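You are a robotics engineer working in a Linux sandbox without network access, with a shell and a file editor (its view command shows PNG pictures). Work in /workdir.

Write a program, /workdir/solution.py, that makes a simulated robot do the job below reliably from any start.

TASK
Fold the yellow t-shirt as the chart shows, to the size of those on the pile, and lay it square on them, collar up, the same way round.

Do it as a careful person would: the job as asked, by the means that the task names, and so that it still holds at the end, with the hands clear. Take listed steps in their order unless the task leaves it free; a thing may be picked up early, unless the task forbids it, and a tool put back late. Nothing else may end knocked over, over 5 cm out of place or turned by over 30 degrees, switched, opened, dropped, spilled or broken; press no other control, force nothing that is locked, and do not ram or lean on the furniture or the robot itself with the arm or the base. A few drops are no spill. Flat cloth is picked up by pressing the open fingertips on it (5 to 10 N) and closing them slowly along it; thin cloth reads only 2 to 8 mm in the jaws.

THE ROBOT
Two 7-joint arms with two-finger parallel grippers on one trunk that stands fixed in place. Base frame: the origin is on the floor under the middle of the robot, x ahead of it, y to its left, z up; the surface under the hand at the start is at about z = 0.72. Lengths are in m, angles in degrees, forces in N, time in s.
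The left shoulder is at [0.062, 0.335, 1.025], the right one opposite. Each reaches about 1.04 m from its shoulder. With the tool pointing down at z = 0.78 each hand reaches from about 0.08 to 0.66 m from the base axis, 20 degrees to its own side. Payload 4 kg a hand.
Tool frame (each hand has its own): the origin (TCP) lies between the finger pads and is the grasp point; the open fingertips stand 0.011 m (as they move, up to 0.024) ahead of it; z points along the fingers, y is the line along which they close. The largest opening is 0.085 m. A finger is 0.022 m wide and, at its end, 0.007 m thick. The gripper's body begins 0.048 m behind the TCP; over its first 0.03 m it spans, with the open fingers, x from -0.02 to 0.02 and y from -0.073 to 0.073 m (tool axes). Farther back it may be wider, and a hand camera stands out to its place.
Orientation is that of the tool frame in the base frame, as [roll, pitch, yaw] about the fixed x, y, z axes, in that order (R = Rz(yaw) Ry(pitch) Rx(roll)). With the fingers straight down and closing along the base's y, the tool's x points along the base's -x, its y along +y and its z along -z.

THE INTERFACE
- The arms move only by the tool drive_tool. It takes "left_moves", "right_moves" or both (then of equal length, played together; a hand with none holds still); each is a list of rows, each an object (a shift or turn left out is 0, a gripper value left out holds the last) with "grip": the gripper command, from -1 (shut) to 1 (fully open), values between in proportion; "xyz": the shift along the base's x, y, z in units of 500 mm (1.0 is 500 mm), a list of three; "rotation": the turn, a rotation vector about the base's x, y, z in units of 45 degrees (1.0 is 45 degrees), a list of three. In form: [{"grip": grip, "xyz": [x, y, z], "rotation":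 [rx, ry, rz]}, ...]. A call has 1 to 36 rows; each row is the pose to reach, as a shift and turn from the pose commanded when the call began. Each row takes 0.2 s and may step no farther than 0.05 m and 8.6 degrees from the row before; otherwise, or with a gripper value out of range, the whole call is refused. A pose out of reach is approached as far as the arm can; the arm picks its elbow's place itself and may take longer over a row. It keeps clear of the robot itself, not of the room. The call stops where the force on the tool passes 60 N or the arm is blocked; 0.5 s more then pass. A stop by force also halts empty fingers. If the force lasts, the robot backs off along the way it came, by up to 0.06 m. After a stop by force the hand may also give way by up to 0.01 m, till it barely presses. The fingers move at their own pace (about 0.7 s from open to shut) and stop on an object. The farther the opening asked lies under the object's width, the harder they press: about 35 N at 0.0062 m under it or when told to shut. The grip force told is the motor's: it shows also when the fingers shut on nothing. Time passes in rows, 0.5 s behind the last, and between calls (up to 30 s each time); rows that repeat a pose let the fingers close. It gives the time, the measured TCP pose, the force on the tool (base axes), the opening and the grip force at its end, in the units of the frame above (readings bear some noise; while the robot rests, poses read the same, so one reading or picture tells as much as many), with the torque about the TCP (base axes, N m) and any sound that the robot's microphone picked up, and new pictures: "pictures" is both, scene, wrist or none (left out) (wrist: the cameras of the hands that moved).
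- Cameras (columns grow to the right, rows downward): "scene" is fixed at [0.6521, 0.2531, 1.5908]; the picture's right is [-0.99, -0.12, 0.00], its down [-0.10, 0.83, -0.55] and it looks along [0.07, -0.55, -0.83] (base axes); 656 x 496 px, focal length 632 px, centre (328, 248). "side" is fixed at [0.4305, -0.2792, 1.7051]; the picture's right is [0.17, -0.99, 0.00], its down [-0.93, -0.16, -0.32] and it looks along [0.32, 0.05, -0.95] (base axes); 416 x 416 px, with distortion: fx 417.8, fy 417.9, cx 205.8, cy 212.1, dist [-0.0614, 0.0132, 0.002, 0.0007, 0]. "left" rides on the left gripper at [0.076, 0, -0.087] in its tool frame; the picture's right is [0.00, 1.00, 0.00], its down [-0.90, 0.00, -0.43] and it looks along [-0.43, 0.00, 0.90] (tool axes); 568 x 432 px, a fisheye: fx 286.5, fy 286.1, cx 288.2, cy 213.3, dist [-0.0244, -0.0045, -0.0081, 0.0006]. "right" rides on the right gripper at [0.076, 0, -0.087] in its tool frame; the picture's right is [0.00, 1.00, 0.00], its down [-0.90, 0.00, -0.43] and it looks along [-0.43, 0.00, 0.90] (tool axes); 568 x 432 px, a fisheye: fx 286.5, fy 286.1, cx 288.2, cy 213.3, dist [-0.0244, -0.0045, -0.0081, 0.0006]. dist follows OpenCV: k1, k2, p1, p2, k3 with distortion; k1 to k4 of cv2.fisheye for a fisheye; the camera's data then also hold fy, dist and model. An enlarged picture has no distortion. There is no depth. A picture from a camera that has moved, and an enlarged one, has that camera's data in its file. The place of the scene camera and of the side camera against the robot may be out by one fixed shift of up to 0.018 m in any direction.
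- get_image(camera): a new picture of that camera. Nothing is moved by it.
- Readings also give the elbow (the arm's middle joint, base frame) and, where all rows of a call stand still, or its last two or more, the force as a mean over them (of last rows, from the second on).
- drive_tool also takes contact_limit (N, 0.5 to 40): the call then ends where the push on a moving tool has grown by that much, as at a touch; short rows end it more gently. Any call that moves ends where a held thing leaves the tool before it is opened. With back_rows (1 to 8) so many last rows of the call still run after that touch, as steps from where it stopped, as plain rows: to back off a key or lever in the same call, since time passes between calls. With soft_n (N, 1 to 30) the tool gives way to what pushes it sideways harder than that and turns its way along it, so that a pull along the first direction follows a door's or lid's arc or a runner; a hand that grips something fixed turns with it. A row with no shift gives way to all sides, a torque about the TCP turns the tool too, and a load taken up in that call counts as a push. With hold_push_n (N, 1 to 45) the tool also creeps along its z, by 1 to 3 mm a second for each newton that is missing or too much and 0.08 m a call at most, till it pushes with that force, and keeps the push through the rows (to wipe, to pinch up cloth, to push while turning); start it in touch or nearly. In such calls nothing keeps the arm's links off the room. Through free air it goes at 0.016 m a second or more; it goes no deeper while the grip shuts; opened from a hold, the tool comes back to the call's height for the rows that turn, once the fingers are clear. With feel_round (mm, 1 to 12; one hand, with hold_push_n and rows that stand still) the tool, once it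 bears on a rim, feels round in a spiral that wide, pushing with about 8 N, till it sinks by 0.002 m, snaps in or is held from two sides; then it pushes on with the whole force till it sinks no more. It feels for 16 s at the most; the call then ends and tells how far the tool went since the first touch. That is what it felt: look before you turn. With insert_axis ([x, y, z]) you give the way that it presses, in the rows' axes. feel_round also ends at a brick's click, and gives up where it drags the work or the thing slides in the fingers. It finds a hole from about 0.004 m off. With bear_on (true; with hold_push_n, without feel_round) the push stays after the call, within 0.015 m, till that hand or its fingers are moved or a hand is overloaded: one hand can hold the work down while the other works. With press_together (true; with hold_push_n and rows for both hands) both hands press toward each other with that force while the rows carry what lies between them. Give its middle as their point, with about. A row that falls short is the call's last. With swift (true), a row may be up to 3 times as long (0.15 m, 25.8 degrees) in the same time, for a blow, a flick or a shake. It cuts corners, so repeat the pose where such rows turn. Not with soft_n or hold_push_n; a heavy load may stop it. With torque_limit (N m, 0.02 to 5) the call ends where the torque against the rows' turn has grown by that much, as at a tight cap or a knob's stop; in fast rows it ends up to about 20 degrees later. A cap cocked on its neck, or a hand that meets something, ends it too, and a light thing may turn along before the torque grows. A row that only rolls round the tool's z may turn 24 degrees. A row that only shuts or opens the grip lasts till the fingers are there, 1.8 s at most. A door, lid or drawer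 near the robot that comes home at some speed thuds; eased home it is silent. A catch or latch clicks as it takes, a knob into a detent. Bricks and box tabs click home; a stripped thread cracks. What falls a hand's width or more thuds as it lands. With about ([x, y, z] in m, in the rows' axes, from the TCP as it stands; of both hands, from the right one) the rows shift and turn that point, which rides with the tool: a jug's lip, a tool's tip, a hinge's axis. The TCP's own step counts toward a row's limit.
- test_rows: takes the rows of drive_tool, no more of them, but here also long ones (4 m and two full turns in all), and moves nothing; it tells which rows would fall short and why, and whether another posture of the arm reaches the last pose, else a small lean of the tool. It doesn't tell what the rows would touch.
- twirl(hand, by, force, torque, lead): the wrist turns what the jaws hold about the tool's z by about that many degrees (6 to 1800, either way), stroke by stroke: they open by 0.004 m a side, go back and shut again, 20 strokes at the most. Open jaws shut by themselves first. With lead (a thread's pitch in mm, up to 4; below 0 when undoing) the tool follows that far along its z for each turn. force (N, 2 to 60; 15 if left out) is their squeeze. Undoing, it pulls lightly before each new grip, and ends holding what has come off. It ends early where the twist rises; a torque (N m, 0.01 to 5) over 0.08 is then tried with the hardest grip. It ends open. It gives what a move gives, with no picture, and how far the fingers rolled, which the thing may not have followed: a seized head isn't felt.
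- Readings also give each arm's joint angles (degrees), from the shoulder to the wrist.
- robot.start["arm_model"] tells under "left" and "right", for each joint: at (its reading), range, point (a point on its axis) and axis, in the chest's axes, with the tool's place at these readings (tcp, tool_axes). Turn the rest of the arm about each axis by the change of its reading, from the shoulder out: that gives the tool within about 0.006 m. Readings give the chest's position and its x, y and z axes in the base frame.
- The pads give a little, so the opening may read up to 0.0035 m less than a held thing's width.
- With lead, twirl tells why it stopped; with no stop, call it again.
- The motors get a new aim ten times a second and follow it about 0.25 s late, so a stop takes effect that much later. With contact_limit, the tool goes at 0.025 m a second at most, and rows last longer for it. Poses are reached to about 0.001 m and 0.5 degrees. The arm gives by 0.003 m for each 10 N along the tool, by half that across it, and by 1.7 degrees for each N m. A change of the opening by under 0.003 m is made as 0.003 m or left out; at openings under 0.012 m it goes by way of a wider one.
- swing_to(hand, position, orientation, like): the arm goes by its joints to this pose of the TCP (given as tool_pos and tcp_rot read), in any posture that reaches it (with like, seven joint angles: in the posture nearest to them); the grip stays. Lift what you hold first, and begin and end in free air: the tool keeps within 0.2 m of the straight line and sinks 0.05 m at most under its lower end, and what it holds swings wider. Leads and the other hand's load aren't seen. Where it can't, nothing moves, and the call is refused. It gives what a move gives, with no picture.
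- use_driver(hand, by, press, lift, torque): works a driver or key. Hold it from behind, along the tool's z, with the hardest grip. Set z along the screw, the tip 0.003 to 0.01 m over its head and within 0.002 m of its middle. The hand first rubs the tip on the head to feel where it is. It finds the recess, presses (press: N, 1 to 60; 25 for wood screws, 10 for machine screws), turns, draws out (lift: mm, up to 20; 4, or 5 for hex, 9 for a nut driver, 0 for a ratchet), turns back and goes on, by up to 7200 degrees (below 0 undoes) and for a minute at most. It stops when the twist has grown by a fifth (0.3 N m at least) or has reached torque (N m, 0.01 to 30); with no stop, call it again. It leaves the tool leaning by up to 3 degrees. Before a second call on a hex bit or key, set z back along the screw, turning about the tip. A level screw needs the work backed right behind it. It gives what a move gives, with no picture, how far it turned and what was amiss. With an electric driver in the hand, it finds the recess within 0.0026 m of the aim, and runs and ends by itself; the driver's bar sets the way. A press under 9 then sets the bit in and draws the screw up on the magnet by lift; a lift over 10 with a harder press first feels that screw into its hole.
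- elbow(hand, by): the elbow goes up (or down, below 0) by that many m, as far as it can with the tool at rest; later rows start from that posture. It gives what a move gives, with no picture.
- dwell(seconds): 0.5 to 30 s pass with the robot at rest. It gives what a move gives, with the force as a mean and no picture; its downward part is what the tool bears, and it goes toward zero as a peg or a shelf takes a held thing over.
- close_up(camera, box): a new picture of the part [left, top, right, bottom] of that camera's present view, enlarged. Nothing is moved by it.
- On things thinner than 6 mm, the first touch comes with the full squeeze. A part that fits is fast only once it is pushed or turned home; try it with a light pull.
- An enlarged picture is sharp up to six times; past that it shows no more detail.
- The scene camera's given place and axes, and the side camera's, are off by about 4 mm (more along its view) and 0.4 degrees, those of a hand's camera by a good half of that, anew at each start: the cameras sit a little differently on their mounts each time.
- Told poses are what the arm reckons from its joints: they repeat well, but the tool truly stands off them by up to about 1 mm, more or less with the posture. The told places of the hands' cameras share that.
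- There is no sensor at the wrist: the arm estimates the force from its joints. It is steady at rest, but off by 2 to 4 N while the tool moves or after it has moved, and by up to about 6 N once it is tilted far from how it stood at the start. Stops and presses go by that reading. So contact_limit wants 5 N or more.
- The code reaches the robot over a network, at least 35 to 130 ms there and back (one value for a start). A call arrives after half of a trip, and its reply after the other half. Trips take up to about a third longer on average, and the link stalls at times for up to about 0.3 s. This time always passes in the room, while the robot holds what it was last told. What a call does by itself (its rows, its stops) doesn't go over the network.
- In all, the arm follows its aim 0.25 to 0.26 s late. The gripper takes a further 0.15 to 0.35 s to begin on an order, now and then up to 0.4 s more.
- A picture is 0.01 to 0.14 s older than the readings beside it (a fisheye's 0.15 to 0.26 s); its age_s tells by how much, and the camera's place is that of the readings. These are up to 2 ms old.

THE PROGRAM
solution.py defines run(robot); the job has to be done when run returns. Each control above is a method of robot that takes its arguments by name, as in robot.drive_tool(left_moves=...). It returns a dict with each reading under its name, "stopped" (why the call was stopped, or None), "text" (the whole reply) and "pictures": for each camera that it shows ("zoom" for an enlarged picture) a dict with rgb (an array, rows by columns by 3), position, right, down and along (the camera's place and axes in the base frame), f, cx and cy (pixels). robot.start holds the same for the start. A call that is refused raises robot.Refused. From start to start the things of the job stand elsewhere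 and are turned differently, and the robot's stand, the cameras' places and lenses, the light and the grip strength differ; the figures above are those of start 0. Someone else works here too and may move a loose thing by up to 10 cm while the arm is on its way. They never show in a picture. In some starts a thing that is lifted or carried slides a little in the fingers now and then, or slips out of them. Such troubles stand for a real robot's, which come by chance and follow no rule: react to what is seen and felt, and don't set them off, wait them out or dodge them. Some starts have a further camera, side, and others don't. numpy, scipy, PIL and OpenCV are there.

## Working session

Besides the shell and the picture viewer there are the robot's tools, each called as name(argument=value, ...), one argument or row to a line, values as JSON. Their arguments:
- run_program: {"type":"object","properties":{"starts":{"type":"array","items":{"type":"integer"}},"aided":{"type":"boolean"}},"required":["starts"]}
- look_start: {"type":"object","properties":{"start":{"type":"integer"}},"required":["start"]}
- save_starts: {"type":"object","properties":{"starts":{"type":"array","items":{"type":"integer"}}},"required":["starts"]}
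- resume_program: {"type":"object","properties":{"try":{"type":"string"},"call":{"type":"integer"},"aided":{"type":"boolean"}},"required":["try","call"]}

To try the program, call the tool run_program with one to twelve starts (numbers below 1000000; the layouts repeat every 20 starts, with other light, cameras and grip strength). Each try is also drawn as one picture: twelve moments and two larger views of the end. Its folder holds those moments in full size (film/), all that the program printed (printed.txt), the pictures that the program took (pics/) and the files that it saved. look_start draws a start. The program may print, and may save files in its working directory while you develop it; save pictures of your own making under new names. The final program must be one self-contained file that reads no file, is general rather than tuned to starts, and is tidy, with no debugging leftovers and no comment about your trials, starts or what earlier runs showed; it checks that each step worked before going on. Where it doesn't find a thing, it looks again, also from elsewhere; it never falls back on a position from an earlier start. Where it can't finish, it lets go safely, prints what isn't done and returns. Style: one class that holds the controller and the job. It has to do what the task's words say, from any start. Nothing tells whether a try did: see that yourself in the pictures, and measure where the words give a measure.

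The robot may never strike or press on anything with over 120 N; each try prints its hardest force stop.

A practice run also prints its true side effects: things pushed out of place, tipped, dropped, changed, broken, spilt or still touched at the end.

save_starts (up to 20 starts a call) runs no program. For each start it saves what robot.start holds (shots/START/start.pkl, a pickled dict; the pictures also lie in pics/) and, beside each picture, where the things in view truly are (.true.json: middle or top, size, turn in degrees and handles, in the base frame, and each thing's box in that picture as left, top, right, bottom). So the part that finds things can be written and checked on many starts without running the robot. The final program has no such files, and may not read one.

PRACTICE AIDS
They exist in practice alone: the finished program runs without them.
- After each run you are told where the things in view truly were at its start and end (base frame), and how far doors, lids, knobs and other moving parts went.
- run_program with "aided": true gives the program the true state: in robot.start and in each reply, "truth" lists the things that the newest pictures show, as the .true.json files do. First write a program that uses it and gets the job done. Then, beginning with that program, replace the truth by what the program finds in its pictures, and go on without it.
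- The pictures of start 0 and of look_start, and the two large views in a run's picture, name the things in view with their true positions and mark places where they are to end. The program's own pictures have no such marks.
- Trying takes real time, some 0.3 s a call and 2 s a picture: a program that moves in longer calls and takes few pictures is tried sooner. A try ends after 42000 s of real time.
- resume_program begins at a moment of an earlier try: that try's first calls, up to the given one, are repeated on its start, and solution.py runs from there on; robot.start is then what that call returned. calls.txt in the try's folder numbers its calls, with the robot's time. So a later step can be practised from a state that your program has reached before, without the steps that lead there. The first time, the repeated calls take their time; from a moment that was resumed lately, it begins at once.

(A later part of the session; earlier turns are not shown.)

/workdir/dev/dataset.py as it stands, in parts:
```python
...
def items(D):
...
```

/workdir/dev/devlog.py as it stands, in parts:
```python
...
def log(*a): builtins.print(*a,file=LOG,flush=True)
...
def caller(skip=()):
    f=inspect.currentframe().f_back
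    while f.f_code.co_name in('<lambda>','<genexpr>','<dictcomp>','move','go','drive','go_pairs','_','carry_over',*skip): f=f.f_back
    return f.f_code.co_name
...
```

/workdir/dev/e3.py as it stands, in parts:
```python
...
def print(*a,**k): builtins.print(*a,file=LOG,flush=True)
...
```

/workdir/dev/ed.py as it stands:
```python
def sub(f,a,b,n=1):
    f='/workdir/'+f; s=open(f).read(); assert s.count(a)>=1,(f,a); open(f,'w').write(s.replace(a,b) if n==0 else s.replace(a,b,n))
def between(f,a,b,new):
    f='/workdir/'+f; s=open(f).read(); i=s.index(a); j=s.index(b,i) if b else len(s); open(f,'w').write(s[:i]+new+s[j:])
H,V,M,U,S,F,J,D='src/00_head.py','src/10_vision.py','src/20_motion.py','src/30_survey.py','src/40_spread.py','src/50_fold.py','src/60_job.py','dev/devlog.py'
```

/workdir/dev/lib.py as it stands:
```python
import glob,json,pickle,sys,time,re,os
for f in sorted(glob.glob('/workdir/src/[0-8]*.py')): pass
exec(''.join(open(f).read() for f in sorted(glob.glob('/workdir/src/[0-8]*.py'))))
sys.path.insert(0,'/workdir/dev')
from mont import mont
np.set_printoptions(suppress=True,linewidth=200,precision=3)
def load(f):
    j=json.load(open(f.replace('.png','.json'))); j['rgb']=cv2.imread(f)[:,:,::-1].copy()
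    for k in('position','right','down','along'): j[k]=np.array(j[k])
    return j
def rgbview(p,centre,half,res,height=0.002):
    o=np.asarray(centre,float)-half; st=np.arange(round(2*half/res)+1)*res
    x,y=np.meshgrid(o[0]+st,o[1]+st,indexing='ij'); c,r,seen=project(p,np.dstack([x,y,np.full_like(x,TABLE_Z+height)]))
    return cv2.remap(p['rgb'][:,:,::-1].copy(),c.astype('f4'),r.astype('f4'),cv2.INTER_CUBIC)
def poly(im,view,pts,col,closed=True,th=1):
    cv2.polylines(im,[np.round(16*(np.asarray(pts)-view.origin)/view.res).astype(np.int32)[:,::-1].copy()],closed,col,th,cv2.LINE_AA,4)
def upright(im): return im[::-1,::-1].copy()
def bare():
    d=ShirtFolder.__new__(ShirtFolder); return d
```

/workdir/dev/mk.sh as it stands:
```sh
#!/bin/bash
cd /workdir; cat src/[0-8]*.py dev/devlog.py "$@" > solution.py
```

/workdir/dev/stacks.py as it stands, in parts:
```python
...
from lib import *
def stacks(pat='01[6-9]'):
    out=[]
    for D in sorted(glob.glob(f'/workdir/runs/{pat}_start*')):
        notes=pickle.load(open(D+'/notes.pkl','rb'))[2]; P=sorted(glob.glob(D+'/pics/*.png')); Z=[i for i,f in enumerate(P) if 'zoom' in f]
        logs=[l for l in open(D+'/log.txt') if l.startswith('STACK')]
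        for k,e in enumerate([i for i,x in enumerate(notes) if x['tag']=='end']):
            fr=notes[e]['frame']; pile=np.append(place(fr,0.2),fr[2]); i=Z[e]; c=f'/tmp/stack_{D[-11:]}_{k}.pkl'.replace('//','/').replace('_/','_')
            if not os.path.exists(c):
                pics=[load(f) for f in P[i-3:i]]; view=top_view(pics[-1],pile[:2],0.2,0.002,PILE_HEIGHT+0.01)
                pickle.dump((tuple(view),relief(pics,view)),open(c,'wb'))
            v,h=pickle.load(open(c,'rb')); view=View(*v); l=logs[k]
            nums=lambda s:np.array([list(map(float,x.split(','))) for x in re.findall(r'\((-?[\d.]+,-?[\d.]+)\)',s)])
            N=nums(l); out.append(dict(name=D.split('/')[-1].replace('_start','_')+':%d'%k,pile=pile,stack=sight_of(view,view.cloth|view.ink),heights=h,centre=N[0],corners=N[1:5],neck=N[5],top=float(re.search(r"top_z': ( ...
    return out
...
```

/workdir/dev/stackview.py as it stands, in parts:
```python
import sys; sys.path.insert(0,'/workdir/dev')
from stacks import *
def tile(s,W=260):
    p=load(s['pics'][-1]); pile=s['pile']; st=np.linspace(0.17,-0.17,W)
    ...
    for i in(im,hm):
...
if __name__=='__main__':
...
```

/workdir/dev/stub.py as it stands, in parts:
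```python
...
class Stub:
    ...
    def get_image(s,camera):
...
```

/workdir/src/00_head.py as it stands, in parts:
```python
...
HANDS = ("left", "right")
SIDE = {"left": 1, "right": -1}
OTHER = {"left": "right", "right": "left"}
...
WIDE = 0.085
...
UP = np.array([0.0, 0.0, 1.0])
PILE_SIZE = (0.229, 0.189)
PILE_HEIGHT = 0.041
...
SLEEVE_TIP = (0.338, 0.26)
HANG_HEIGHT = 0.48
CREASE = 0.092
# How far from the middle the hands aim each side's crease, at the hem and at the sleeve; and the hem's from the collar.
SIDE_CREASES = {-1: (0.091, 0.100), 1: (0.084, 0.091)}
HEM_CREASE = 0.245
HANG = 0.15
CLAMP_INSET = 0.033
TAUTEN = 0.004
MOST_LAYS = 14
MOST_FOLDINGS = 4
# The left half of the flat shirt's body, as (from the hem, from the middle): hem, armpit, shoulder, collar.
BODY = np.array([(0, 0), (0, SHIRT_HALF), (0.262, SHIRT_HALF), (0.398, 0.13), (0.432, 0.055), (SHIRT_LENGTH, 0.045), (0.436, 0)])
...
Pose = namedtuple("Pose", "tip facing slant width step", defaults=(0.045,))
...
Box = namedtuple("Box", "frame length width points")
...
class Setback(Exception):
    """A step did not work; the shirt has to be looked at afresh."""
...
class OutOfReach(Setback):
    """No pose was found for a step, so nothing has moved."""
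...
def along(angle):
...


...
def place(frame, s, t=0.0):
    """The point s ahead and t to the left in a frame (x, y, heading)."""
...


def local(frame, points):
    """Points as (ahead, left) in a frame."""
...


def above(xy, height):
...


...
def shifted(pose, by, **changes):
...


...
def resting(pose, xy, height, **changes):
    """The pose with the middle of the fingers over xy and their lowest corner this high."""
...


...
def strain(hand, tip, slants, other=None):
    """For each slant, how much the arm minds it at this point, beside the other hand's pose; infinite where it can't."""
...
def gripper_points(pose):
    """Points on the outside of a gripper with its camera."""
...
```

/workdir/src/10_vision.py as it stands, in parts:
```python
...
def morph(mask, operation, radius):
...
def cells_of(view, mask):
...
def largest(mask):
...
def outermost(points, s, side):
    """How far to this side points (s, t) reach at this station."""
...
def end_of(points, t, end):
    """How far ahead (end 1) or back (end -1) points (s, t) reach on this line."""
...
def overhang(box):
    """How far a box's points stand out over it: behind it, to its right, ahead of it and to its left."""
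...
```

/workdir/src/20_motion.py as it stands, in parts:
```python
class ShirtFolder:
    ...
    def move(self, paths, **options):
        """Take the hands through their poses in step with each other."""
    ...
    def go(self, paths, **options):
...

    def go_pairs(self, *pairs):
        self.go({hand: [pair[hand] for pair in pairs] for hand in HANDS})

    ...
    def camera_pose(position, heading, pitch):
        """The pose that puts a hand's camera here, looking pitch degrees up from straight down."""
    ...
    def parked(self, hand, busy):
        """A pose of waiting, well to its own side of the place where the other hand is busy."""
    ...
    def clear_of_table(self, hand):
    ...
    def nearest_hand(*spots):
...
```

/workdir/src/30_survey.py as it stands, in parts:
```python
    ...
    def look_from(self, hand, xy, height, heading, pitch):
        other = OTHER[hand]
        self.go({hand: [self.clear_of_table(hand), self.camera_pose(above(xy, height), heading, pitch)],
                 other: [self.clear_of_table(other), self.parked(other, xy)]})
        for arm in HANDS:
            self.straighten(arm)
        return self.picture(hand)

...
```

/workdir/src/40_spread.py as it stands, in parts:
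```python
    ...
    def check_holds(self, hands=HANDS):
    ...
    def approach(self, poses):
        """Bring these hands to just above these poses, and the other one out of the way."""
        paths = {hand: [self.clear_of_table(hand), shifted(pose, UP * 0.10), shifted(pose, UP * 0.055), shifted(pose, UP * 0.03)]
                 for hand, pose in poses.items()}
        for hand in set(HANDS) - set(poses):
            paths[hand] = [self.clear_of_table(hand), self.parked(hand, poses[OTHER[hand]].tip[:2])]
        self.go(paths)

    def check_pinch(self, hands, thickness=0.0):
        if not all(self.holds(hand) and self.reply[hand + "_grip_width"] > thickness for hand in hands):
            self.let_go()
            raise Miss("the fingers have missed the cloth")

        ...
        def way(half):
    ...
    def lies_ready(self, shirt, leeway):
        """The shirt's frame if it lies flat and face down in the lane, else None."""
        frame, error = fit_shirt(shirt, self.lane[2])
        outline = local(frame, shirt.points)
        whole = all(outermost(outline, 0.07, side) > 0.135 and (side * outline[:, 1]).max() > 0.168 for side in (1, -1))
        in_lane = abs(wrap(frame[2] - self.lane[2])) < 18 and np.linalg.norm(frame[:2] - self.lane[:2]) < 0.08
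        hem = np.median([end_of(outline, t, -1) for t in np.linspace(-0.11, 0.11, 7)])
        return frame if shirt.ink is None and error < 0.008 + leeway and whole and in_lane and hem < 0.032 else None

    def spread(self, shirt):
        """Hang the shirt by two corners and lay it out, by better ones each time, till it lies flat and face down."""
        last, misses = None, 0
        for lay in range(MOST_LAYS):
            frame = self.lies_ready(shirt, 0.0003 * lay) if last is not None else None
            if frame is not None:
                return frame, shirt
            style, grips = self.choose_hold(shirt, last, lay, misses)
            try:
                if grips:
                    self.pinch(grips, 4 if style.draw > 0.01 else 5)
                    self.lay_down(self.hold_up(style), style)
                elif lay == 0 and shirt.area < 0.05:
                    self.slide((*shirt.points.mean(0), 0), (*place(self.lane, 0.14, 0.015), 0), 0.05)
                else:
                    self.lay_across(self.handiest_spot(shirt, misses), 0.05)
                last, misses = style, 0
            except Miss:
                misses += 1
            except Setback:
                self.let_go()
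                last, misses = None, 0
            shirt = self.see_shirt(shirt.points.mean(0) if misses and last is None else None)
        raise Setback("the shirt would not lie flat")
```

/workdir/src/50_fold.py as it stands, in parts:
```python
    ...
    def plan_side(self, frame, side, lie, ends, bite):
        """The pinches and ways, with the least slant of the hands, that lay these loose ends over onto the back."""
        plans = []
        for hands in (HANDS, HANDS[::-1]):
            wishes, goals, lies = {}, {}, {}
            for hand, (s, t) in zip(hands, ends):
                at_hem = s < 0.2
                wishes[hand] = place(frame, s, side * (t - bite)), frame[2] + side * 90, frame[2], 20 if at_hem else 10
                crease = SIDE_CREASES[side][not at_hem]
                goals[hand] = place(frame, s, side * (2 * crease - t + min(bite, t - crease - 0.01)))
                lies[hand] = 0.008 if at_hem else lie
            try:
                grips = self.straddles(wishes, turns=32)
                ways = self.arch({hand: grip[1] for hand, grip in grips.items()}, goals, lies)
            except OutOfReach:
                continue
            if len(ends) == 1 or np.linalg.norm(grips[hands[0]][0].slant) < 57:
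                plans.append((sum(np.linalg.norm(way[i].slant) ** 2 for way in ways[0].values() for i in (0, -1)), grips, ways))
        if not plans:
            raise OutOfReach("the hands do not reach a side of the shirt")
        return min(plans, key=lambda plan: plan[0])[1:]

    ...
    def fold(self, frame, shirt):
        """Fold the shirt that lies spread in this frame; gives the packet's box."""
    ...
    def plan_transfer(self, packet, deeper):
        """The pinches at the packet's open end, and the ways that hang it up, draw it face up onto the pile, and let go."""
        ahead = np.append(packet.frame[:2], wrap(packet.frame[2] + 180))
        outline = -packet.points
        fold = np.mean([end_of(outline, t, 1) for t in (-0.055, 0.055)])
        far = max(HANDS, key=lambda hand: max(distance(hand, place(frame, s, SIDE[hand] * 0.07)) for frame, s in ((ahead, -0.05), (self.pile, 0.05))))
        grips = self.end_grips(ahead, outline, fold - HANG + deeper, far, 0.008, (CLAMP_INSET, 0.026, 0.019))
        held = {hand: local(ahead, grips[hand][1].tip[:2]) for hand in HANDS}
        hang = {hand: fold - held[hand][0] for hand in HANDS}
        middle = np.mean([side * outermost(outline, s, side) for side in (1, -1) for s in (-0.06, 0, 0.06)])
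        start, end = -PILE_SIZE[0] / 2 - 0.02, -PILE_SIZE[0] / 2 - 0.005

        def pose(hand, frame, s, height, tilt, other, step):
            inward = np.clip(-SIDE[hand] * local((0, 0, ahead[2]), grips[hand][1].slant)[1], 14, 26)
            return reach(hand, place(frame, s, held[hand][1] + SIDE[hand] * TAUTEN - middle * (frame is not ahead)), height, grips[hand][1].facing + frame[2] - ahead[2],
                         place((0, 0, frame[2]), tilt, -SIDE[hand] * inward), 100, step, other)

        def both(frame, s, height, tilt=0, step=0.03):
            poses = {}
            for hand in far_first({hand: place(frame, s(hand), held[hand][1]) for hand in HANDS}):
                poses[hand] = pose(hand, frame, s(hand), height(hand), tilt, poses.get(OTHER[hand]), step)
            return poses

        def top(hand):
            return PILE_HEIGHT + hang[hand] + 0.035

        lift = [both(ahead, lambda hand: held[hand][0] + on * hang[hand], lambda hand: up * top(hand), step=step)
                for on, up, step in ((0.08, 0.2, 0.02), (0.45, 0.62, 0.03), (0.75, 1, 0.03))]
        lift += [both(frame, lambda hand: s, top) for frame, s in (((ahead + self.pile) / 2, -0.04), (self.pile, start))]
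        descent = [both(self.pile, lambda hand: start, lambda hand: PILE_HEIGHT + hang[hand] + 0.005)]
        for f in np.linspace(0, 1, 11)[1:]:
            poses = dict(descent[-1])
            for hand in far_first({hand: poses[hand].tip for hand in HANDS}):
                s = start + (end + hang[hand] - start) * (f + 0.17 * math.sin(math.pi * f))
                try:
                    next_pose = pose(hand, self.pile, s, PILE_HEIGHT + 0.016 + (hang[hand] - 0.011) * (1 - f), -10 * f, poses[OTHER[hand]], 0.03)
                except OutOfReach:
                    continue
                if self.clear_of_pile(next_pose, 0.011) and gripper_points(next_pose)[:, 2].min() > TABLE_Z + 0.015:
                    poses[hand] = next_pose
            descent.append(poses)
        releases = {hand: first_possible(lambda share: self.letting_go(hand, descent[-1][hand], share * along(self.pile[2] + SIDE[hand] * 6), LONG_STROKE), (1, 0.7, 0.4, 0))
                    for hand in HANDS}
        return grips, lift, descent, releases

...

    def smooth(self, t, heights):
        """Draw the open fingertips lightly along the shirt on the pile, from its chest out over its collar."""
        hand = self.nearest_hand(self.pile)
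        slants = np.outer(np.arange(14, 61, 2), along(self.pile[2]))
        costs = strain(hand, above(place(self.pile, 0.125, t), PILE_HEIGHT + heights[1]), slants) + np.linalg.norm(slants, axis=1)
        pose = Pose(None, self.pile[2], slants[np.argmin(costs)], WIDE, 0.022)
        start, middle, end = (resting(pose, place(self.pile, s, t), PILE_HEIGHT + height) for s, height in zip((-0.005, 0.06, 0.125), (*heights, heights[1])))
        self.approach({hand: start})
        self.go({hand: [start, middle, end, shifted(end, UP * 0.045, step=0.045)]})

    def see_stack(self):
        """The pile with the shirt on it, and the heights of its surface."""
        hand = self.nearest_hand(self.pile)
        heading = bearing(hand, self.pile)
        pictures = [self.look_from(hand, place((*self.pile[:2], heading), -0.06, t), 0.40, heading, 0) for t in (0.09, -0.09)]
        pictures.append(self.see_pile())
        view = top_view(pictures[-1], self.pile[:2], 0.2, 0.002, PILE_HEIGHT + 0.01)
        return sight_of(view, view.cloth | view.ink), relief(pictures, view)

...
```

```bash
cd /workdir; grep -h 'TRUTH F' runs/017_start*/log.txt | cut -c1-30 | tr '\n' ' '; PYTHONPATH=dev python3 - <<'E'
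from ed import *
sub(H,"HEM_CREASE = 0.245\nHANG = 0.15\n","HEM_CREASE = 0.248\n")
sub(H,"CLAMP_INSET = 0.033\nTAUTEN = 0.004\n","CLAMP_INSET = 0.033\nTAUTEN = 0.004\n# How far the packet veers, in degrees, as it is drawn onto the pile.\nVEER = -3.5\n")
sub(M,'''    def go_pairs(self, *pairs):''','''    def travel(self, paths):
        """Take the hands up and then through free air to these poses; one after the other where the arms are in each other's way."""
        def arrives(hands):
            return self.move({hand: [self.clear_of_table(hand), *paths[hand]] for hand in hands})

        if arrives(paths):
            return
        for first in sorted(HANDS, key=lambda hand: SIDE[hand] * local(self.edge, self.aim[hand].tip[:2] - paths[hand][-1].tip[:2] + self.edge[:2])[1]) * 2:
            if self.reply["stopped"]:
                break
            if all([arrives([first]), arrives([OTHER[first]])]):
                return
        raise Setback(self.reply["stopped"] or "an arm fell short")

    def go_pairs(self, *pairs):''')
sub(U,'''        other = OTHER[hand]
        self.go({hand: [self.clear_of_table(hand), self.camera_pose(above(xy, height), heading, pitch)],
                 other: [self.clear_of_table(other), self.parked(other, xy)]})
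''','''        self.travel({hand: [self.camera_pose(above(xy, height), heading, pitch)], OTHER[hand]: [self.parked(OTHER[hand], xy)]})
''')
between(S,'''        paths = {hand: [self.clear_of_table(hand), shifted(pose, UP * 0.10)''','''    def check_pinch''','''        paths = {hand: [shifted(pose, UP * rise) for rise in (0.10, 0.055, 0.03)] for hand, pose in poses.items()}
        for hand in set(HANDS) - set(poses):
            paths[hand] = [self.parked(hand, poses[OTHER[hand]].tip[:2])]
        self.travel(paths)

''')
sub(S,"hem < 0.032 else None","hem < 0.026 + 2 * leeway else None")
sub(S,"frame = self.lies_ready(shirt, 0.0003 * lay) if last is not None else None","frame = self.lies_ready(shirt, 0.0005 * max(0, lay - 3))")
sub(F,"crease = SIDE_CREASES[side][not at_hem]\n","crease = SIDE_CREASES[side][0] if at_hem else SIDE_CREASES[side][1] - np.clip(0.6 * (SHORT_SLEEVE - t), 0, 0.01)\n")
sub(H,"HANG_HEIGHT = 0.48\n","# A sleeve that ends nearer to the middle than this is tucked under, and needs a narrower crease to stay within the fold.\nSHORT_SLEEVE = 0.178\nHANG_HEIGHT = 0.48\n")
sub(F,"fold - HANG + deeper, far","fold - np.clip(packet.length - 0.068, 0.135, 0.155) + deeper, far")
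sub(F,"        start, end = -PILE_SIZE[0] / 2 - 0.02, -PILE_SIZE[0] / 2 - 0.005\n","        target = self.pile - (0, 0, VEER)\n        start, end = -PILE_SIZE[0] / 2 - 0.028, -PILE_SIZE[0] / 2 - 0.013\n")
sub(F,"((ahead + self.pile) / 2, -0.04), (self.pile, start))]","((ahead + target) / 2, -0.04), (target, start))]")
sub(F,"descent = [both(self.pile, lambda","descent = [both(target, lambda")
sub(F,"next_pose = pose(hand, self.pile, s, PILE_HEIGHT + 0.016 + (hang[hand] - 0.011) * (1 - f), -10 * f,","next_pose = pose(hand, target, s, PILE_HEIGHT + 0.016 + (hang[hand] - 0.011) * (1 - f), -10 * f,")
sub(F,"share * along(self.pile[2] + SIDE[hand] * 6)","share * along(target[2] + SIDE[hand] * 6)")
between(F,"    def smooth(self, t, heights):","    def see_stack",'''    def plan_smoothing(self, lines):
        """The pose of a hand that holds the shirt down near its fold, and the other's strokes along these lines out over the collar."""
        hand = self.nearest_hand(self.pile)

        def fingertips(hand, s, t, height, headings, other=None):
            headings, tilts = (grid.ravel() for grid in np.meshgrid(headings, np.arange(6, 67, 3)))
            slants = tilts[:, None] * along(self.pile[2] + headings) if False else np.array([tilt * along(self.pile[2] + heading) for heading, tilt in zip(headings, tilts)])
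            costs = strain(hand, above(place(self.pile, s, t), PILE_HEIGHT + height), slants, other) + (tilts + np.abs(headings)) / 3
            for i in np.argsort(costs)[:np.isfinite(costs).sum()]:
                pose = resting(Pose(None, self.pile[2] + headings[i], slants[i], WIDE, 0.025), place(self.pile, s, t), PILE_HEIGHT + height)
                if not other or gap_between(pose, other) > 0.03:
                    return pose
            raise OutOfReach("the hands do not reach the shirt on the pile")

        strokes = [[fingertips(hand, s, t, height, [0]) for s, height in ((0.015, 0.02), (0.065, 0.018), (0.125, 0.015))] for t in lines]
        nearest = strokes[np.argmin(SIDE[hand] * np.array(lines))][0]
        return hand, fingertips(OTHER[hand], -0.07, 0, 0.009, np.arange(-60, 61, 5), nearest), strokes

    def smooth(self, lines):
        """Hold the shirt down on the pile with one hand, and draw the other's open fingertips out over its collar."""
        hand, hold, strokes = self.plan_smoothing(lines)
        self.approach({hand: shifted(strokes[0][0], UP * 0.01), OTHER[hand]: shifted(hold, UP * 0.01)})
        path = [pose for stroke in strokes for pose in (shifted(stroke[0], UP * 0.04, step=0.045), *stroke, shifted(stroke[-1], UP * 0.04, step=0.045))]
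        self.go({hand: path, OTHER[hand]: [hold] * (len(path) - 1) + [shifted(hold, UP * 0.045, step=0.045)]})

''')
sub(F,"slants = tilts[:, None] * along(self.pile[2] + headings) if False else np.array","slants = np.array")
open('/workdir/'+H,'a').write('''

def gap_between(a, b):
    return np.linalg.norm(gripper_points(a)[:, None] - gripper_points(b), axis=-1).min()
''')
E
cat > /tmp/sm.py <<'E'
import sys; sys.path.insert(0,'/workdir/dev')
from lib import *
for n in range(20):
    D=[d for k in (n,n+20,n+40,n+60) for d in glob.glob(f'/workdir/runs/01[1-7]_start{k}')+glob.glob(f'/workdir/runs/00[89]_start{k}')+glob.glob(f'/workdir/runs/010_start{k}')][0]
    d=bare(); d.pile=pickle.load(open(D+'/notes.pkl','rb'))[1]
    for lines in([0],[.024,-.024]):
        try:
            h,hold,st=d.plan_smoothing(lines); print(n,d.pile.round(2),h,'hold f%.0f tilt %.0f'%(hold.facing-d.pile[2],np.linalg.norm(hold.slant)),[[round(np.linalg.norm(p.slant)) for p in s] for s in st],'gap %.3f'%min(gap_between(hold,shifted(s[0],UP*u)) for s in st for u in(0,.04)))
        except OutOfReach as e: print(n,d.pile.round(2),'FAIL')
E
python3 /tmp/sm.py
```

```text
TRUTH F open 0.91 top 0.749 ow TRUTH F open 0.85 top 0.758 ow TRUTH F open 0.93 top 0.744 ow TRUTH F open 0.9 top 0.752 own TRUTH F open 0.9 top 0.752 own TRUTH F open 0.92 top 0.746 ow TRUTH F open 0.93 top 0.748 ow TRUTH F open 0.83 top 0.766 ow TRUTH F open 0.86 top 0.758 ow TRUTH F open 0.91 top 0.757 ow 0 [  0.69  -0.45 -13.76] right hold f-20 tilt 60 [[6, 6, 15]] gap 0.050
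0 [  0.69  -0.45 -13.76] right hold f-20 tilt 60 [[6, 6, 15], [6, 6, 15]] gap 0.050
1 [  0.34  -0.54 -20.48] right hold f-45 tilt 63 [[6, 6, 6]] gap 0.033
1 [  0.34  -0.54 -20.48] right hold f-45 tilt 66 [[6, 6, 6], [6, 6, 6]] gap 0.033Traceback (most recent call last):
  File "/tmp/sm.py", line 5, in <module>
    d=bare(); d.pile=pickle.load(open(D+'/notes.pkl','rb'))[1]
                                 ~~~~^^^^^^^^^^^^^^^^^^^^^
FileNotFoundError: [Errno 2] No such file or directory: '/workdir/runs/009_start2/notes.pkl'
```

```bash
cd /workdir; PYTHONPATH=dev python3 - <<'E'
from ed import *
between(M,'''        if arrives(paths):
''','''    def go_pairs''','''        if arrives(paths) or any(not self.reply["stopped"] and all([arrives([hand]) for hand in HANDS]) for _ in range(2)):
            return
        raise Setback(self.reply["stopped"] or "an arm fell short")

''')
E
cat >> dev/lib.py <<'E'
def layout(n):
    for D in sorted(glob.glob('/workdir/runs/*_start*'))[::-1]:
        if int(D.split('start')[1])%20==n and os.path.exists(D+'/log.txt'):
            L=[l for l in open(D+'/log.txt') if l.startswith('PILE ') and 'LANE' in l]
            if L:
                d=bare(); d.pile,d.edge,d.lane=[np.array(list(map(float,x.split(',')))) for x in re.findall(r'\(([^)]*)\)',L[0])[:3]]; return d
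E
cat > /tmp/sm.py <<'E'
import sys; sys.path.insert(0,'/workdir/dev')
from lib import *
for n in range(20):
    d=layout(n)
    if d is None: print(n,'none'); continue
    for lines in([.024,-.024],):
        try:
            h,hold,st=d.plan_smoothing(lines); print(n,d.pile.round(2),h,'hold f%.0f tilt %.0f'%(hold.facing-d.pile[2],np.linalg.norm(hold.slant)),[[round(np.linalg.norm(p.slant)) for p in s] for s in st],'gap %.3f'%min(gap_between(hold,shifted(s[0],UP*u)) for s in st for u in(0,.04)))
        except OutOfReach as e: print(n,d.pile.round(2),'FAIL')
E
python3 /tmp/sm.py
```

```text
0 [  0.69  -0.45 -13.46] right hold f-20 tilt 60 [[6, 6, 15], [6, 6, 15]] gap 0.050
1 [  0.4   -0.53 -29.29] right hold f-25 tilt 60 [[6, 6, 6], [6, 6, 6]] gap 0.046
2 [ 0.72 -0.04 -2.18] right hold f0 tilt 60 [[12, 21, 33], [9, 18, 27]] gap 0.048
3 [  0.52  -0.57 -41.91] right hold f-5 tilt 60 [[6, 6, 6], [6, 6, 6]] gap 0.060
4 [  0.4   -0.58 -54.17] right hold f0 tilt 54 [[6, 6, 6], [6, 6, 6]] gap 0.047
5 [  0.45  -0.46 -43.05] right hold f0 tilt 54 [[6, 6, 6], [6, 6, 6]] gap 0.047
6 [ 0.67 -0.3  21.08] right hold f-25 tilt 60 [[6, 6, 9], [6, 6, 9]] gap 0.046
7 [ 0.64 -0.34  3.58] right hold f-10 tilt 60 [[6, 6, 6], [6, 6, 6]] gap 0.057
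8 [  0.7   -0.29 -20.27] right hold f0 tilt 54 [[6, 6, 18], [6, 6, 12]] gap 0.047
9 [ 0.71  0.08 19.67] left hold f0 tilt 57 [[6, 12, 21], [9, 18, 30]] gap 0.047
10 [  0.67  -0.32 -11.55] right hold f0 tilt 54 [[6, 6, 12], [6, 6, 9]] gap 0.047
11 [ 0.72 -0.11 19.04] right hold f0 tilt 54 [[6, 15, 24], [6, 15, 24]] gap 0.047
12 [ 0.72 -0.13 -6.64] right hold f0 tilt 54 [[6, 15, 27], [6, 12, 21]] gap 0.047
13 [  0.45  -0.52 -56.38] right hold f0 tilt 54 [[6, 6, 6], [6, 6, 6]] gap 0.047
14 [  0.7    0.07 -31.96] left hold f0 tilt 57 [[6, 15, 24], [6, 12, 24]] gap 0.055
15 [  0.73   0.06 -16.64] left hold f0 tilt 60 [[9, 18, 30], [12, 21, 30]] gap 0.048
16 [0.73 0.11 1.29] left hold f0 tilt 57 [[6, 15, 24], [9, 18, 27]] gap 0.047
17 [  0.5   -0.42 -55.31] right hold f0 tilt 54 [[6, 6, 6], [6, 6, 6]] gap 0.047
18 [ 0.74 -0.1  14.6 ] right hold f0 tilt 57 [[9, 18, 30], [9, 18, 27]] gap 0.047
19 [ 0.61 -0.15  3.35] right hold f0 tilt 54 [[6, 6, 6], [6, 6, 6]] gap 0.047
```

```bash
cd /workdir; cat > /tmp/cal.py <<'E'
import sys; sys.path.insert(0,'/workdir/dev')
from stacks import *
for s in stacks():
    st,h,pile=s['stack'],s['heights'],s['pile']; v=st.view
    C=np.array(s['corners']); c=C.mean(0); br,fr,fl,bl=C[np.argsort(np.arctan2(*(C-c).T[::-1]))]
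    m=largest(morph(st.mask&(h>PILE_HEIGHT+0.013),cv2.MORPH_OPEN,3)); P=local(pile,cells_of(v,m))
    if len(P)<100: print(s['name'],'none'); continue
    e=[end_of(P,t,-1) for t in(-.06,.06)]; f=[end_of(P,t,1) for t in(-.055,.055)]; r=[-outermost(P,x,-1) for x in(-.07,.05)]; l=[outermost(P,x,1) for x in(-.07,.05)]
    I=lambda a:' '.join('%4.0f'%(1000*x) for x in a)
    inner=morph(st.mask,cv2.MORPH_ERODE,3); hh=h[inner&m]
    print('%-9s'%s['name'],'fold',I(e),'|',I([br[0],bl[0]]),' col',I(f),'|',I([fr[0],fl[0]]),' R',I(r),'|',I([br[1],fr[1]]),' L',I(l),'|',I([bl[1],fl[1]]),' H',I([np.median(hh),np.percentile(hh,99.5),s['top']-.72]),'O',I(overhang(Box(pile,*PILE_SIZE,local(pile,st.points)))))
E
python3 /tmp/cal.py
```

```text
016_22:0  fold  -95  -93 |  -96  -78  col  111  108 |  103  134  R  -82  -89 |  -77  -87  L  101   87 |   95   61  H   70   80   88 O   -8   -1   15    6
016_24:0  fold -104  -97 |  -95  -83  col   80   76 |   86  130  R  -96  -99 |  -90  -92  L  107   85 |  105   68  H   70   96  106 O   -7    6   11   13
016_25:0  fold -108 -103 | -105  -89  col   82  118 |   90  104  R  -90  -98 |  -88  -98  L   95   87 |   92  101  H   74   88  101 O   -6    5    4    4
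016_32:0  fold -100 -103 |  -86  -91  col  108  128 |  106  131  R  -97  -95 |  -98  -86  L   98   97 |   95   74  H   72   84   82 O   -6    4   14    7
016_63:0  fold  -77  -79 |  -65  -66  col  137  105 |  142  137  R  -88  -89 |  -89  -53  L   97   96 |   95   94  H   70   99   99 O   -6   -1   26    4
017_39:0  fold -101 -103 | -110  -93  col  100  101 |   84  103  R  -91  -95 |  -92  -96  L  110  100 |  107   85  H   66   76   79 O   -0   14  -10   18
017_39:1  fold -107  -97 | -108  -92  col  102  107 |   84  103  R  -91  -95 |  -92  -97  L  112  104 |  107   86  H   66   74   78 O   -2   14    2   18
017_39:2  fold  -59  -61 |  -55  -40  col  128  119 |  129  128  R   -0  -96 |  -98  -90  L    0   89 |   95   74  H   70  100  102 O   -8   20   20    7
017_39:3  fold  -53  -53 |  -55  -47  col  118  109 |  129  129  R   -0  -95 |  -96  -89  L    0   92 |   97   76  H   68  116   89 O   -7   20   18   10
017_44:0  fold -137 -121 | -127 -143  col   66   87 |   71   86  R -101  -76 |  -92  -86  L   88  103 |   27   98  H   72   98  103 O   38   10  -13   13
017_44:1  fold -130 -121 | -125 -143  col   83  -21 |   71   87  R  -98  -66 |  -93  -88  L   72   -1 |   27   98  H   72   96  101 O   37   12  -14   13
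017_44:2  fold  -71  -85 |  -59  -77  col  115  -14 |  120  115  R  -62  -88 |  -95  -76  L   78  -15 |   77  104  H   78  112  118 O   -9   11   15    9
017_50:0  fold  -99  -99 | -109  -86  col   97  112 |   79  115  R  -85  -96 |  -82 -102  L  103   86 |  102   60  H   72   80   78 O   -6    7   -1   10
017_50:1  fold -105  -87 |  -99  -69  col  113  129 |   97  118  R  -85 -101 |  -79 -103  L  107   88 |  104   66  H   66   76   79 O   -4    8   19   14
017_50:2  fold   -9    1 |   -4   14  col  149  147 |  175  174  R   -0  -94 |  -89  -91  L    0  101 |   91   67  H   74   88   89 O   -5    2   57    7
017_50:3  fold   -5   14 |   -3   15  col  148  159 |  175  174  R   -0  -95 |  -87  -91  L    0  100 |   91   67  H   74   88   89 O   -5    2   56    7
017_53:0  fold -104 -100 | -100  -88  col  111  107 |   81   89  R  -97 -104 |  -95 -103  L  107  109 |  102   96  H   72   94   98 O   -6   10   10   17
017_55:0  fold -105  -99 | -101  -85  col   86  113 |   73  118  R  -95  -84 |  -96  -80  L  115  106 |  113   70  H   76   90   86 O   -5    0   -0   21
017_55:1  fold  -60  -39 |  -50  -23  col  132  133 |  141  143  R   -0  -97 |  -93  -74  L    0   97 |  111   75  H   74   96   97 O   -5    7   28   24
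017_55:2  fold   31   63 |   37   83  col  183  194 |  162  195  R   -0  -69 |  -60 -107  L    0  -30 |  120   78  H   76  128   96 O   -5    7   86   25
017_55:3  fold   33   40 |   37   83  col  184  194 |  162  195  R   -0  -70 |  -60 -107  L    0   71 |  120   78  H   72  124   96 O   -5    4   87   28
017_60:0  fold -100  -92 |  -90  -72  col  101  112 |   93  117  R -100 -110 |  -89 -102  L   87   99 |   85   74  H   76   96   98 O   -7   16    2    4
017_60:1  fold  -52  -41 |  -46   -9  col  113  146 |  108  168  R   -0 -102 |  -77 -107  L    0  104 |  105   53  H   80  116  104 O   -7   17   35   14
017_60:2  fold  103   87 |   96   84  col  201  193 |  159  213  R   -0   -0 |  -96 -108  L    0    0 |   89   87  H   74   90   93 O   -7   13   89   10
017_60:3  fold  107   79 |   96   84  col  202  193 |  159  213  R   -0   -0 |  -96 -108  L    0    0 |   89   87  H   76  107   93 O   -6   13   89   10
```

```bash
cd /workdir; cat > dev/e13.py <<'E'

def carry_over(d,paths,releases):
    d.go(paths); d.check_holds(paths)
    if caller()=='turn_over':
        for c in (*paths,'scene'): d.robot.get_image(camera=c)
    d.go(releases)
ShirtFolder.carry_over=carry_over
def lies_square(d,*a):
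    d.robot.get_image(camera='scene')
    d.smooth([0]); d.see_stack(); d.robot.get_image(camera='scene')
    d.smooth([0.024,-0.024]); d.see_stack(); d.robot.get_image(camera='scene')
    return True
ShirtFolder.lies_square=lies_square
def setup(robot):
    CAP[0]=108*60
E
dev/mk.sh dev/e13.py; (SQ=1 python3 dev/dry.py 0 3 4 13 & SQ=1 python3 dev/dry.py 1 17 9 16; wait) 2>&1 | cut -c1-330
```

```text
1 t 211 emin -0.74 gap 0.016 at 201 [] 0 [] [' (.595,-.315,16.000) (.061,.076,.025,.025,.101) SHIR']
0 t 188 emin -0.60 gap -0.012 at 87 [] 0 [] [' (.535,.000,.000) (.132,.171,.182,.041,.124) SHIRT (']
17 t 215 emin -0.69 gap 0.028 at 191 [] 0 [] [' (.640,-.265,16.000) (.026,.057,.035,.027,.059) SHIR']
3 t 211 emin -0.78 gap 0.031 at 187 [] 0 [] [' (.640,-.335,12.000) (-.013,.005,-.016,-.014,.057) S']
9 t 200 emin -0.34 gap 0.019 at 80 [] 0 [] [' (.525,.385,.000) (-.011,.012,.017,-.008,-.010) SHIR']
4 t 211 emin -0.81 gap 0.028 at 187 [] 0 [] [' (.600,-.305,16.000) (.061,.076,.030,.024,.155) SHIR']
16 t 189 emin -0.36 gap 0.020 at 185 [] 0 [] [' (.480,.435,.000) (-.003,.016,-.006,-.003,-.005) SHI']
13 t 202 emin -0.73 gap 0.028 at 176 [] 0 [] [' (.605,-.305,20.000) (.061,.093,.025,.023,.056) SHIR']
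```

run_program(
  starts=[80,83,64,73,61,77,69,76],
  aided=true,
)

```text
start 80: the program ran to its end; ended at 231 s after 103 calls; force stops 0; side effects: none; picture: runs/018_start80/film.png
truly, at the start (base frame, m): yellow t-shirt middle [0.665, -0.122, 0.746], its own corners (two of the hem, then the upper outer ends) [[0.681, -0.131, 0.721], [0.656, -0.069, 0.721], [0.64, -0.03, 0.725], [0.719, -0.205, 0.721]], the middle of its top edge [0.682, -0.008, 0.721], 24% lying open; folded yellow t-shirt middle [0.693, -0.445, 0.751], turned -105.0 degrees; folded yellow t-shirt middle [0.701, -0.457, 0.73], turned -107.0 degrees
truly, at the end (base frame, m): yellow t-shirt middle [0.79, -0.462, 0.772], its own corners (two of the hem, then the upper outer ends) [[0.822, -0.468, 0.764], [0.777, -0.505, 0.768], [0.776, -0.513, 0.774], [0.804, -0.446, 0.771]], the middle of its top edge [0.813, -0.524, 0.73], 23% lying open; folded yellow t-shirt middle [0.703, -0.449, 0.751], turned -110.0 degrees; folded yellow t-shirt middle [0.708, -0.457, 0.73], turned -112.0 degrees

start 83: the program ran to its end; ended at 338 s after 134 calls; force stops 0; side effects: none; picture: runs/018_start83/film.png
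truly, at the start (base frame, m): yellow t-shirt middle [0.713, -0.34, 0.746], its own corners (two of the hem, then the upper outer ends) [[0.724, -0.355, 0.721], [0.727, -0.288, 0.721], [0.729, -0.246, 0.725], [0.728, -0.437, 0.721]], the middle of its top edge [0.776, -0.243, 0.721], 24% lying open; folded yellow t-shirt middle [0.521, -0.565, 0.751], turned -130.0 degrees; folded yellow t-shirt middle [0.527, -0.577, 0.73], turned -133.0 degrees
truly, at the end (base frame, m): yellow t-shirt middle [0.5, -0.542, 0.776], its own corners (two of the hem, then the upper outer ends) [[0.619, -0.574, 0.775], [0.567, -0.618, 0.781], [0.484, -0.573, 0.767], [0.553, -0.494, 0.776]], the middle of its top edge [0.578, -0.592, 0.778], 25% lying open; folded yellow t-shirt middle [0.521, -0.565, 0.751], turned -130.0 degrees; folded yellow t-shirt middle [0.527, -0.577, 0.73], turned -133.0 degrees

start 64: the program ran to its end; ended at 317 s after 128 calls; force stops 0; side effects: none; picture: runs/018_start64/film.png
truly, at the start (base frame, m): yellow t-shirt middle [0.606, -0.263, 0.746], its own corners (two of the hem, then the upper outer ends) [[0.614, -0.28, 0.721], [0.629, -0.215, 0.721], [0.638, -0.174, 0.725], [0.604, -0.362, 0.721]], the middle of its top edge [0.684, -0.179, 0.721], 24% lying open; folded yellow t-shirt middle [0.401, -0.587, 0.751], turned -145.0 degrees; folded yellow t-shirt middle [0.397, -0.603, 0.73], turned -147.0 degrees; folding chart middle [0.623, -0.838, 0.853], turned -117.0 degrees
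truly, at the end (base frame, m): yellow t-shirt middle [0.446, -0.643, 0.774], its own corners (two of the hem, then the upper outer ends) [[0.535, -0.646, 0.748], [0.405, -0.728, 0.767], [0.43, -0.665, 0.767], [0.501, -0.614, 0.78]], the middle of its top edge [0.504, -0.69, 0.722], 25% lying open; folded yellow t-shirt middle [0.401, -0.587, 0.751], turned -145.0 degrees; folded yellow t-shirt middle [0.397, -0.603, 0.73], turned -147.0 degrees

start 73: the program ran to its end; ended at 241 s after 103 calls; force stops 0; side effects: none; picture: runs/018_start73/film.png
truly, at the start (base frame, m): yellow t-shirt middle [0.693, -0.232, 0.746], its own corners (two of the hem, then the upper outer ends) [[0.703, -0.248, 0.721], [0.711, -0.182, 0.721], [0.716, -0.14, 0.725], [0.701, -0.33, 0.721]], the middle of its top edge [0.763, -0.141, 0.721], 24% lying open; folded yellow t-shirt middle [0.453, -0.515, 0.751], turned -146.0 degrees; folded yellow t-shirt middle [0.449, -0.53, 0.73], turned -149.0 degrees; folding chart middle [0.855, -0.642, 0.853], turned -148.0 degrees
truly, at the end (base frame, m): yellow t-shirt middle [0.473, -0.546, 0.774], its own corners (two of the hem, then the upper outer ends) [[0.569, -0.585, 0.759], [0.478, -0.621, 0.77], [0.459, -0.616, 0.771], [0.455, -0.6, 0.78]], the middle of its top edge [0.521, -0.616, 0.738], 26% lying open; folded yellow t-shirt middle [0.453, -0.515, 0.751], turned -146.0 degrees; folded yellow t-shirt middle [0.449, -0.53, 0.73], turned -149.0 degrees

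start 61: the program ran to its end; ended at 316 s after 128 calls; force stops 0; side effects: none; picture: runs/018_start61/film.png
truly, at the start (base frame, m): yellow t-shirt middle [0.603, -0.242, 0.746], its own corners (two of the hem, then the upper outer ends) [[0.61, -0.259, 0.721], [0.63, -0.195, 0.721], [0.642, -0.155, 0.725], [0.594, -0.34, 0.721]], the middle of its top edge [0.688, -0.164, 0.721], 24% lying open; folded yellow t-shirt middle [0.4, -0.53, 0.751], turned -118.0 degrees; folded yellow t-shirt middle [0.409, -0.539, 0.73], turned -121.0 degrees; folding chart middle [0.651, -0.799, 0.853], turned -123.0 degrees
truly, at the end (base frame, m): yellow t-shirt middle [0.414, -0.541, 0.774], its own corners (two of the hem, then the upper outer ends) [[0.49, -0.556, 0.77], [0.458, -0.61, 0.767], [0.438, -0.599, 0.772], [0.468, -0.515, 0.771]], the middle of its top edge [0.48, -0.601, 0.763], 26% lying open; folded yellow t-shirt middle [0.402, -0.532, 0.751], turned -120.0 degrees; folded yellow t-shirt middle [0.41, -0.539, 0.73], turned -121.0 degrees

start 77: the program ran to its end; ended at 358 s after 123 calls; force stops 0; side effects: print tee is still touched; picture: runs/018_start77/film.png
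truly, at the start (base frame, m): yellow t-shirt middle [0.638, -0.212, 0.746], its own corners (two of the hem, then the upper outer ends) [[0.645, -0.229, 0.721], [0.663, -0.165, 0.721], [0.674, -0.124, 0.725], [0.63, -0.31, 0.721]], the middle of its top edge [0.72, -0.132, 0.721], 24% lying open; folded yellow t-shirt middle [0.499, -0.426, 0.751], turned -144.0 degrees; folded yellow t-shirt middle [0.494, -0.442, 0.73], turned -147.0 degrees; folding chart middle [0.708, -0.741, 0.853], turned -115.0 degrees
truly, at the end (base frame, m): yellow t-shirt middle [0.396, -0.331, 0.89], its own corners (two of the hem, then the upper outer ends) [[0.439, -0.272, 0.991], [0.349, -0.37, 0.974], [0.4, -0.312, 0.935], [0.447, -0.28, 0.925]], the middle of its top edge [0.375, -0.33, 0.96], 8% lying open; folded yellow t-shirt middle [0.49, -0.431, 0.751], turned -140.0 degrees; folded yellow t-shirt middle [0.494, -0.442, 0.73], turned -147.0 degrees

start 69: the program ran to its end; ended at 336 s after 117 calls; force stops 0; side effects: print tee is still touched; picture: runs/018_start69/film.png
truly, at the start (base frame, m): yellow t-shirt middle [0.721, 0.411, 0.746], its own corners (two of the hem, then the upper outer ends) [[0.74, 0.409, 0.721], [0.693, 0.456, 0.721], [0.662, 0.486, 0.725], [0.803, 0.357, 0.721]], the middle of its top edge [0.692, 0.522, 0.721], 24% lying open; folded yellow t-shirt middle [0.702, 0.081, 0.751], turned -71.0 degrees
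truly, at the end (base frame, m): yellow t-shirt middle [0.716, 0.333, 0.737], its own corners (two of the hem, then the upper outer ends) [[0.718, 0.359, 0.722], [0.744, 0.201, 0.744], [0.623, 0.173, 0.721], [0.696, 0.561, 0.725]], the middle of its top edge [0.643, 0.356, 0.727], 39% lying open; folded yellow t-shirt middle [0.702, 0.081, 0.751], turned -71.0 degrees; folded yellow t-shirt middle [0.715, 0.08, 0.73], turned -74.0 degrees; folding chart middle [1.039, 0.079, 0.853], turned -82.0 degrees

start 76: the program ran to its end; ended at 241 s after 110 calls; force stops 0; side effects: none; picture: runs/018_start76/film.png
truly, at the start (base frame, m): yellow t-shirt middle [0.67, 0.355, 0.746], its own corners (two of the hem, then the upper outer ends) [[0.689, 0.356, 0.721], [0.635, 0.395, 0.721], [0.6, 0.42, 0.725], [0.76, 0.314, 0.721]], the middle of its top edge [0.624, 0.46, 0.721], 24% lying open
truly, at the end (base frame, m): yellow t-shirt middle [0.745, 0.117, 0.778], its own corners (two of the hem, then the upper outer ends) [[0.836, 0.144, 0.767], [0.789, 0.098, 0.775], [0.762, 0.061, 0.772], [0.753, 0.145, 0.778]], the middle of its top edge [0.853, 0.113, 0.762], 24% lying open; folded yellow t-shirt middle [0.738, 0.114, 0.751], turned -89.0 degrees; folded yellow t-shirt middle [0.748, 0.106, 0.73], turned -92.0 degrees
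```

```bash
cd /workdir; for n in 80 83 64 73 61 77 69 76; do echo == $n; grep -E '^(HOLD|FIT|STRIP|SETBACK|PACKET|OVER|END|TIMEUP|  !!|Trace)' runs/018_start$n/log.txt | grep -v 'held thing left' | cut -c1-200; done
```

```text
== 80
HOLD H lay 0 misses 0 match 0.27 area 0.034
HOLD T lay 1 misses 0 match 0.38 area 0.100
HOLD F lay 2 misses 0 match 0.61 area 0.096
FIT True (-.003,.007) -2 err 0.0050 hem 0.016
STRIP (.749,-.006,-1.874) (.420,.180) over (1,4,10,2)
PACKET (.675,-.001,-4.374) (.225,.181) over (4,8,8,5)
PACKET (.651,.001,180.000) (.227,.181) over (1,4,9,4)
OVER (-2,-1,-4,13) True H (54,62,68,70,70)
OVER (-16,11,33,21) True H (36,64,88,96,98)
OVER (-16,-2,70,21) True H (30,52,82,102,110)
END 68 min
== 83
HOLD H lay 0 misses 0 match 0.28 area 0.034
HOLD T lay 1 misses 0 match 0.25 area 0.077
HOLD F lay 2 misses 0 match 0.62 area 0.099
FIT False (-.020,-.012) 1 err 0.0082 hem 0.032
HOLD T lay 3 misses 0 match 0.69 area 0.136
HOLD F lay 4 misses 0 match 0.67 area 0.110
FIT True (-.007,.032) -8 err 0.0064 hem 0.010
STRIP (.846,-.290,4.018) (.409,.184) over (7,5,9,7)
PACKET (.794,-.295,2.018) (.210,.182) over (4,6,9,7)
PACKET (.732,-.314,187.500) (.212,.182) over (3,4,9,6)
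OVER (10,3,-13,6) False H (50,72,80,117,128)
OVER (11,3,-13,8) False H (54,68,74,96,128)
OVER (11,3,-14,8) False H (56,68,72,104,128)
END 98 min
== 64
HOLD H lay 0 misses 0 match 0.28 area 0.034
FIT False (-.057,.041) -8 err 0.0128 hem 0.074
HOLD T lay 1 misses 0 match 0.33 area 0.101
HOLD F lay 2 misses 0 match 0.65 area 0.107
FIT False (-.005,-.005) -1 err 0.0085 hem 0.023
HOLD T lay 3 misses 0 match 0.75 area 0.135
FIT False (.027,-.016) 0 err 0.0080 hem 0.043
HOLD F lay 4 misses 0 match 0.71 area 0.134
FIT True (.001,-.006) 1 err 0.0076 hem 0.014
STRIP (.817,-.247,17.609) (.419,.190) over (12,4,14,3)
PACKET (.752,-.272,13.109) (.220,.190) over (5,8,12,9)
PACKET (.673,-.251,189.000) (.222,.189) over (6,7,11,4)
OVER (-8,7,9,8) True H (52,68,78,84,118)
OVER (-7,10,29,11) True H (40,66,74,86,88)
OVER (-6,19,64,12) True H (32,66,80,88,98)
END 96 min
== 73
HOLD H lay 0 misses 0 match 0.28 area 0.035
HOLD T lay 1 misses 0 match 0.31 area 0.105
HOLD F lay 2 misses 0 match 0.60 area 0.103
FIT True (.005,.006) 3 err 0.0059 hem 0.008
STRIP (.806,-.214,23.139) (.424,.185) over (9,9,11,3)
PACKET (.741,-.257,20.639) (.223,.180) over (3,4,10,4)
PACKET (.676,-.244,192.000) (.224,.183) over (3,4,11,3)
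OVER (0,-1,5,18) True H (60,68,74,78,78)
OVER (0,2,11,14) True H (58,68,74,78,78)
OVER (-6,1,29,10) True H (36,66,74,86,110)
END 69 min
== 61
HOLD H lay 0 misses 0 match 0.28 area 0.034
HOLD T lay 1 misses 0 match 0.29 area 0.088
HOLD F lay 2 misses 0 match 0.54 area 0.094
FIT False (-.009,.013) -2 err 0.0082 hem 0.034
HOLD T lay 3 misses 0 match 0.57 area 0.124
HOLD F lay 4 misses 0 match 0.73 area 0.106
FIT True (.005,-.007) -0 err 0.0068 hem 0.007
STRIP (.815,-.256,16.378) (.420,.189) over (2,5,10,1)
PACKET (.750,-.270,17.378) (.223,.186) over (3,7,10,1)
PACKET (.672,-.239,192.500) (.223,.184) over (3,5,10,1)
OVER (10,-6,-13,-2) True H (56,62,68,74,102)
OVER (10,-3,-14,-4) True H (58,62,68,70,86)
OVER (-11,1,27,9) True H (48,62,68,72,72)
END 93 min
== 77
HOLD H lay 0 misses 0 match 0.28 area 0.034
HOLD T lay 1 misses 0 match 0.29 area 0.089
HOLD T lay 2 misses 0 match 0.54 area 0.116
HOLD N lay 3 misses 0 match 0.42 area 0.077
HOLD N lay 4 misses 0 match 0.33 area 0.049
HOLD N lay 5 misses 0 match 0.48 area 0.078
HOLD T lay 6 misses 0 match 0.69 area 0.132
HOLD F lay 7 misses 0 match 0.79 area 0.119
FIT True (-.002,.015) -4 err 0.0057 hem 0.016
SETBACK the fingers have missed the cloth
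STRIP (.853,-.202,12.378) (.415,.192) over (5,4,11,4)
PACKET (.784,-.233,9.378) (.220,.191) over (4,6,8,5)
PACKET (.714,-.197,189.000) (.221,.193) over (2,5,10,4)
TIMEUP
== 69
HOLD slide lay 0 misses 0 match 0.27 area 0.034
HOLD H lay 1 misses 0 match 0.27 area 0.036
HOLD T lay 2 misses 0 match 0.35 area 0.079
HOLD F lay 3 misses 0 match 0.58 area 0.097
FIT False (-.044,.014) 4 err 0.0101 hem 0.049
HOLD F lay 4 misses 0 match 0.62 area 0.121
FIT False (-.030,-.004) 7 err 0.0098 hem 0.041
HOLD N lay 5 misses 0 match 0.65 area 0.126
HOLD slide lay 6 misses 0 match 0.48 area 0.118
HOLD H lay 7 misses 0 match 0.32 area 0.057
HOLD T lay 8 misses 0 match 0.52 area 0.100
HOLD slide lay 9 misses 0 match 0.44 area 0.078
HOLD H lay 10 misses 0 match 0.32 area 0.042
HOLD T lay 11 misses 0 match 0.42 area 0.102
HOLD slide lay 12 misses 0 match 0.45 area 0.085
HOLD H lay 13 misses 0 match 0.40 area 0.055
TIMEUP
== 76
HOLD H lay 0 misses 0 match 0.26 area 0.034
HOLD T lay 1 misses 0 match 0.38 area 0.063
HOLD F lay 2 misses 0 match 0.66 area 0.094
FIT True (-.006,.002) 3 err 0.0048 hem 0.016
STRIP (.698,.449,2.770) (.416,.180) over (5,4,8,7)
PACKET (.631,.437,-.730) (.223,.178) over (4,6,7,6)
PACKET (.647,.376,174.000) (.226,.180) over (10,7,9,7)
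OVER (7,-2,-15,5) True H (50,62,72,98,128)
OVER (9,-2,-7,3) True H (54,64,70,74,74)
OVER (-10,0,34,-5) True H (48,68,74,82,84)
END 72 min
```

```bash
cd /workdir; sed -i "s/pat='01\[6-9\]'/pat='0[12][0-9]'/; s/for D in sorted(glob.glob(f'\/workdir\/runs\/{pat}_start\*')):/for D in [x for x in sorted(glob.glob(f'\/workdir\/runs\/{pat}_start*')) if x.split('\/')[-1]>='016']:/" dev/stacks.py; python3 dev/stackview.py '018_(80|73|76|61):.'
```

```text
(no output)
```

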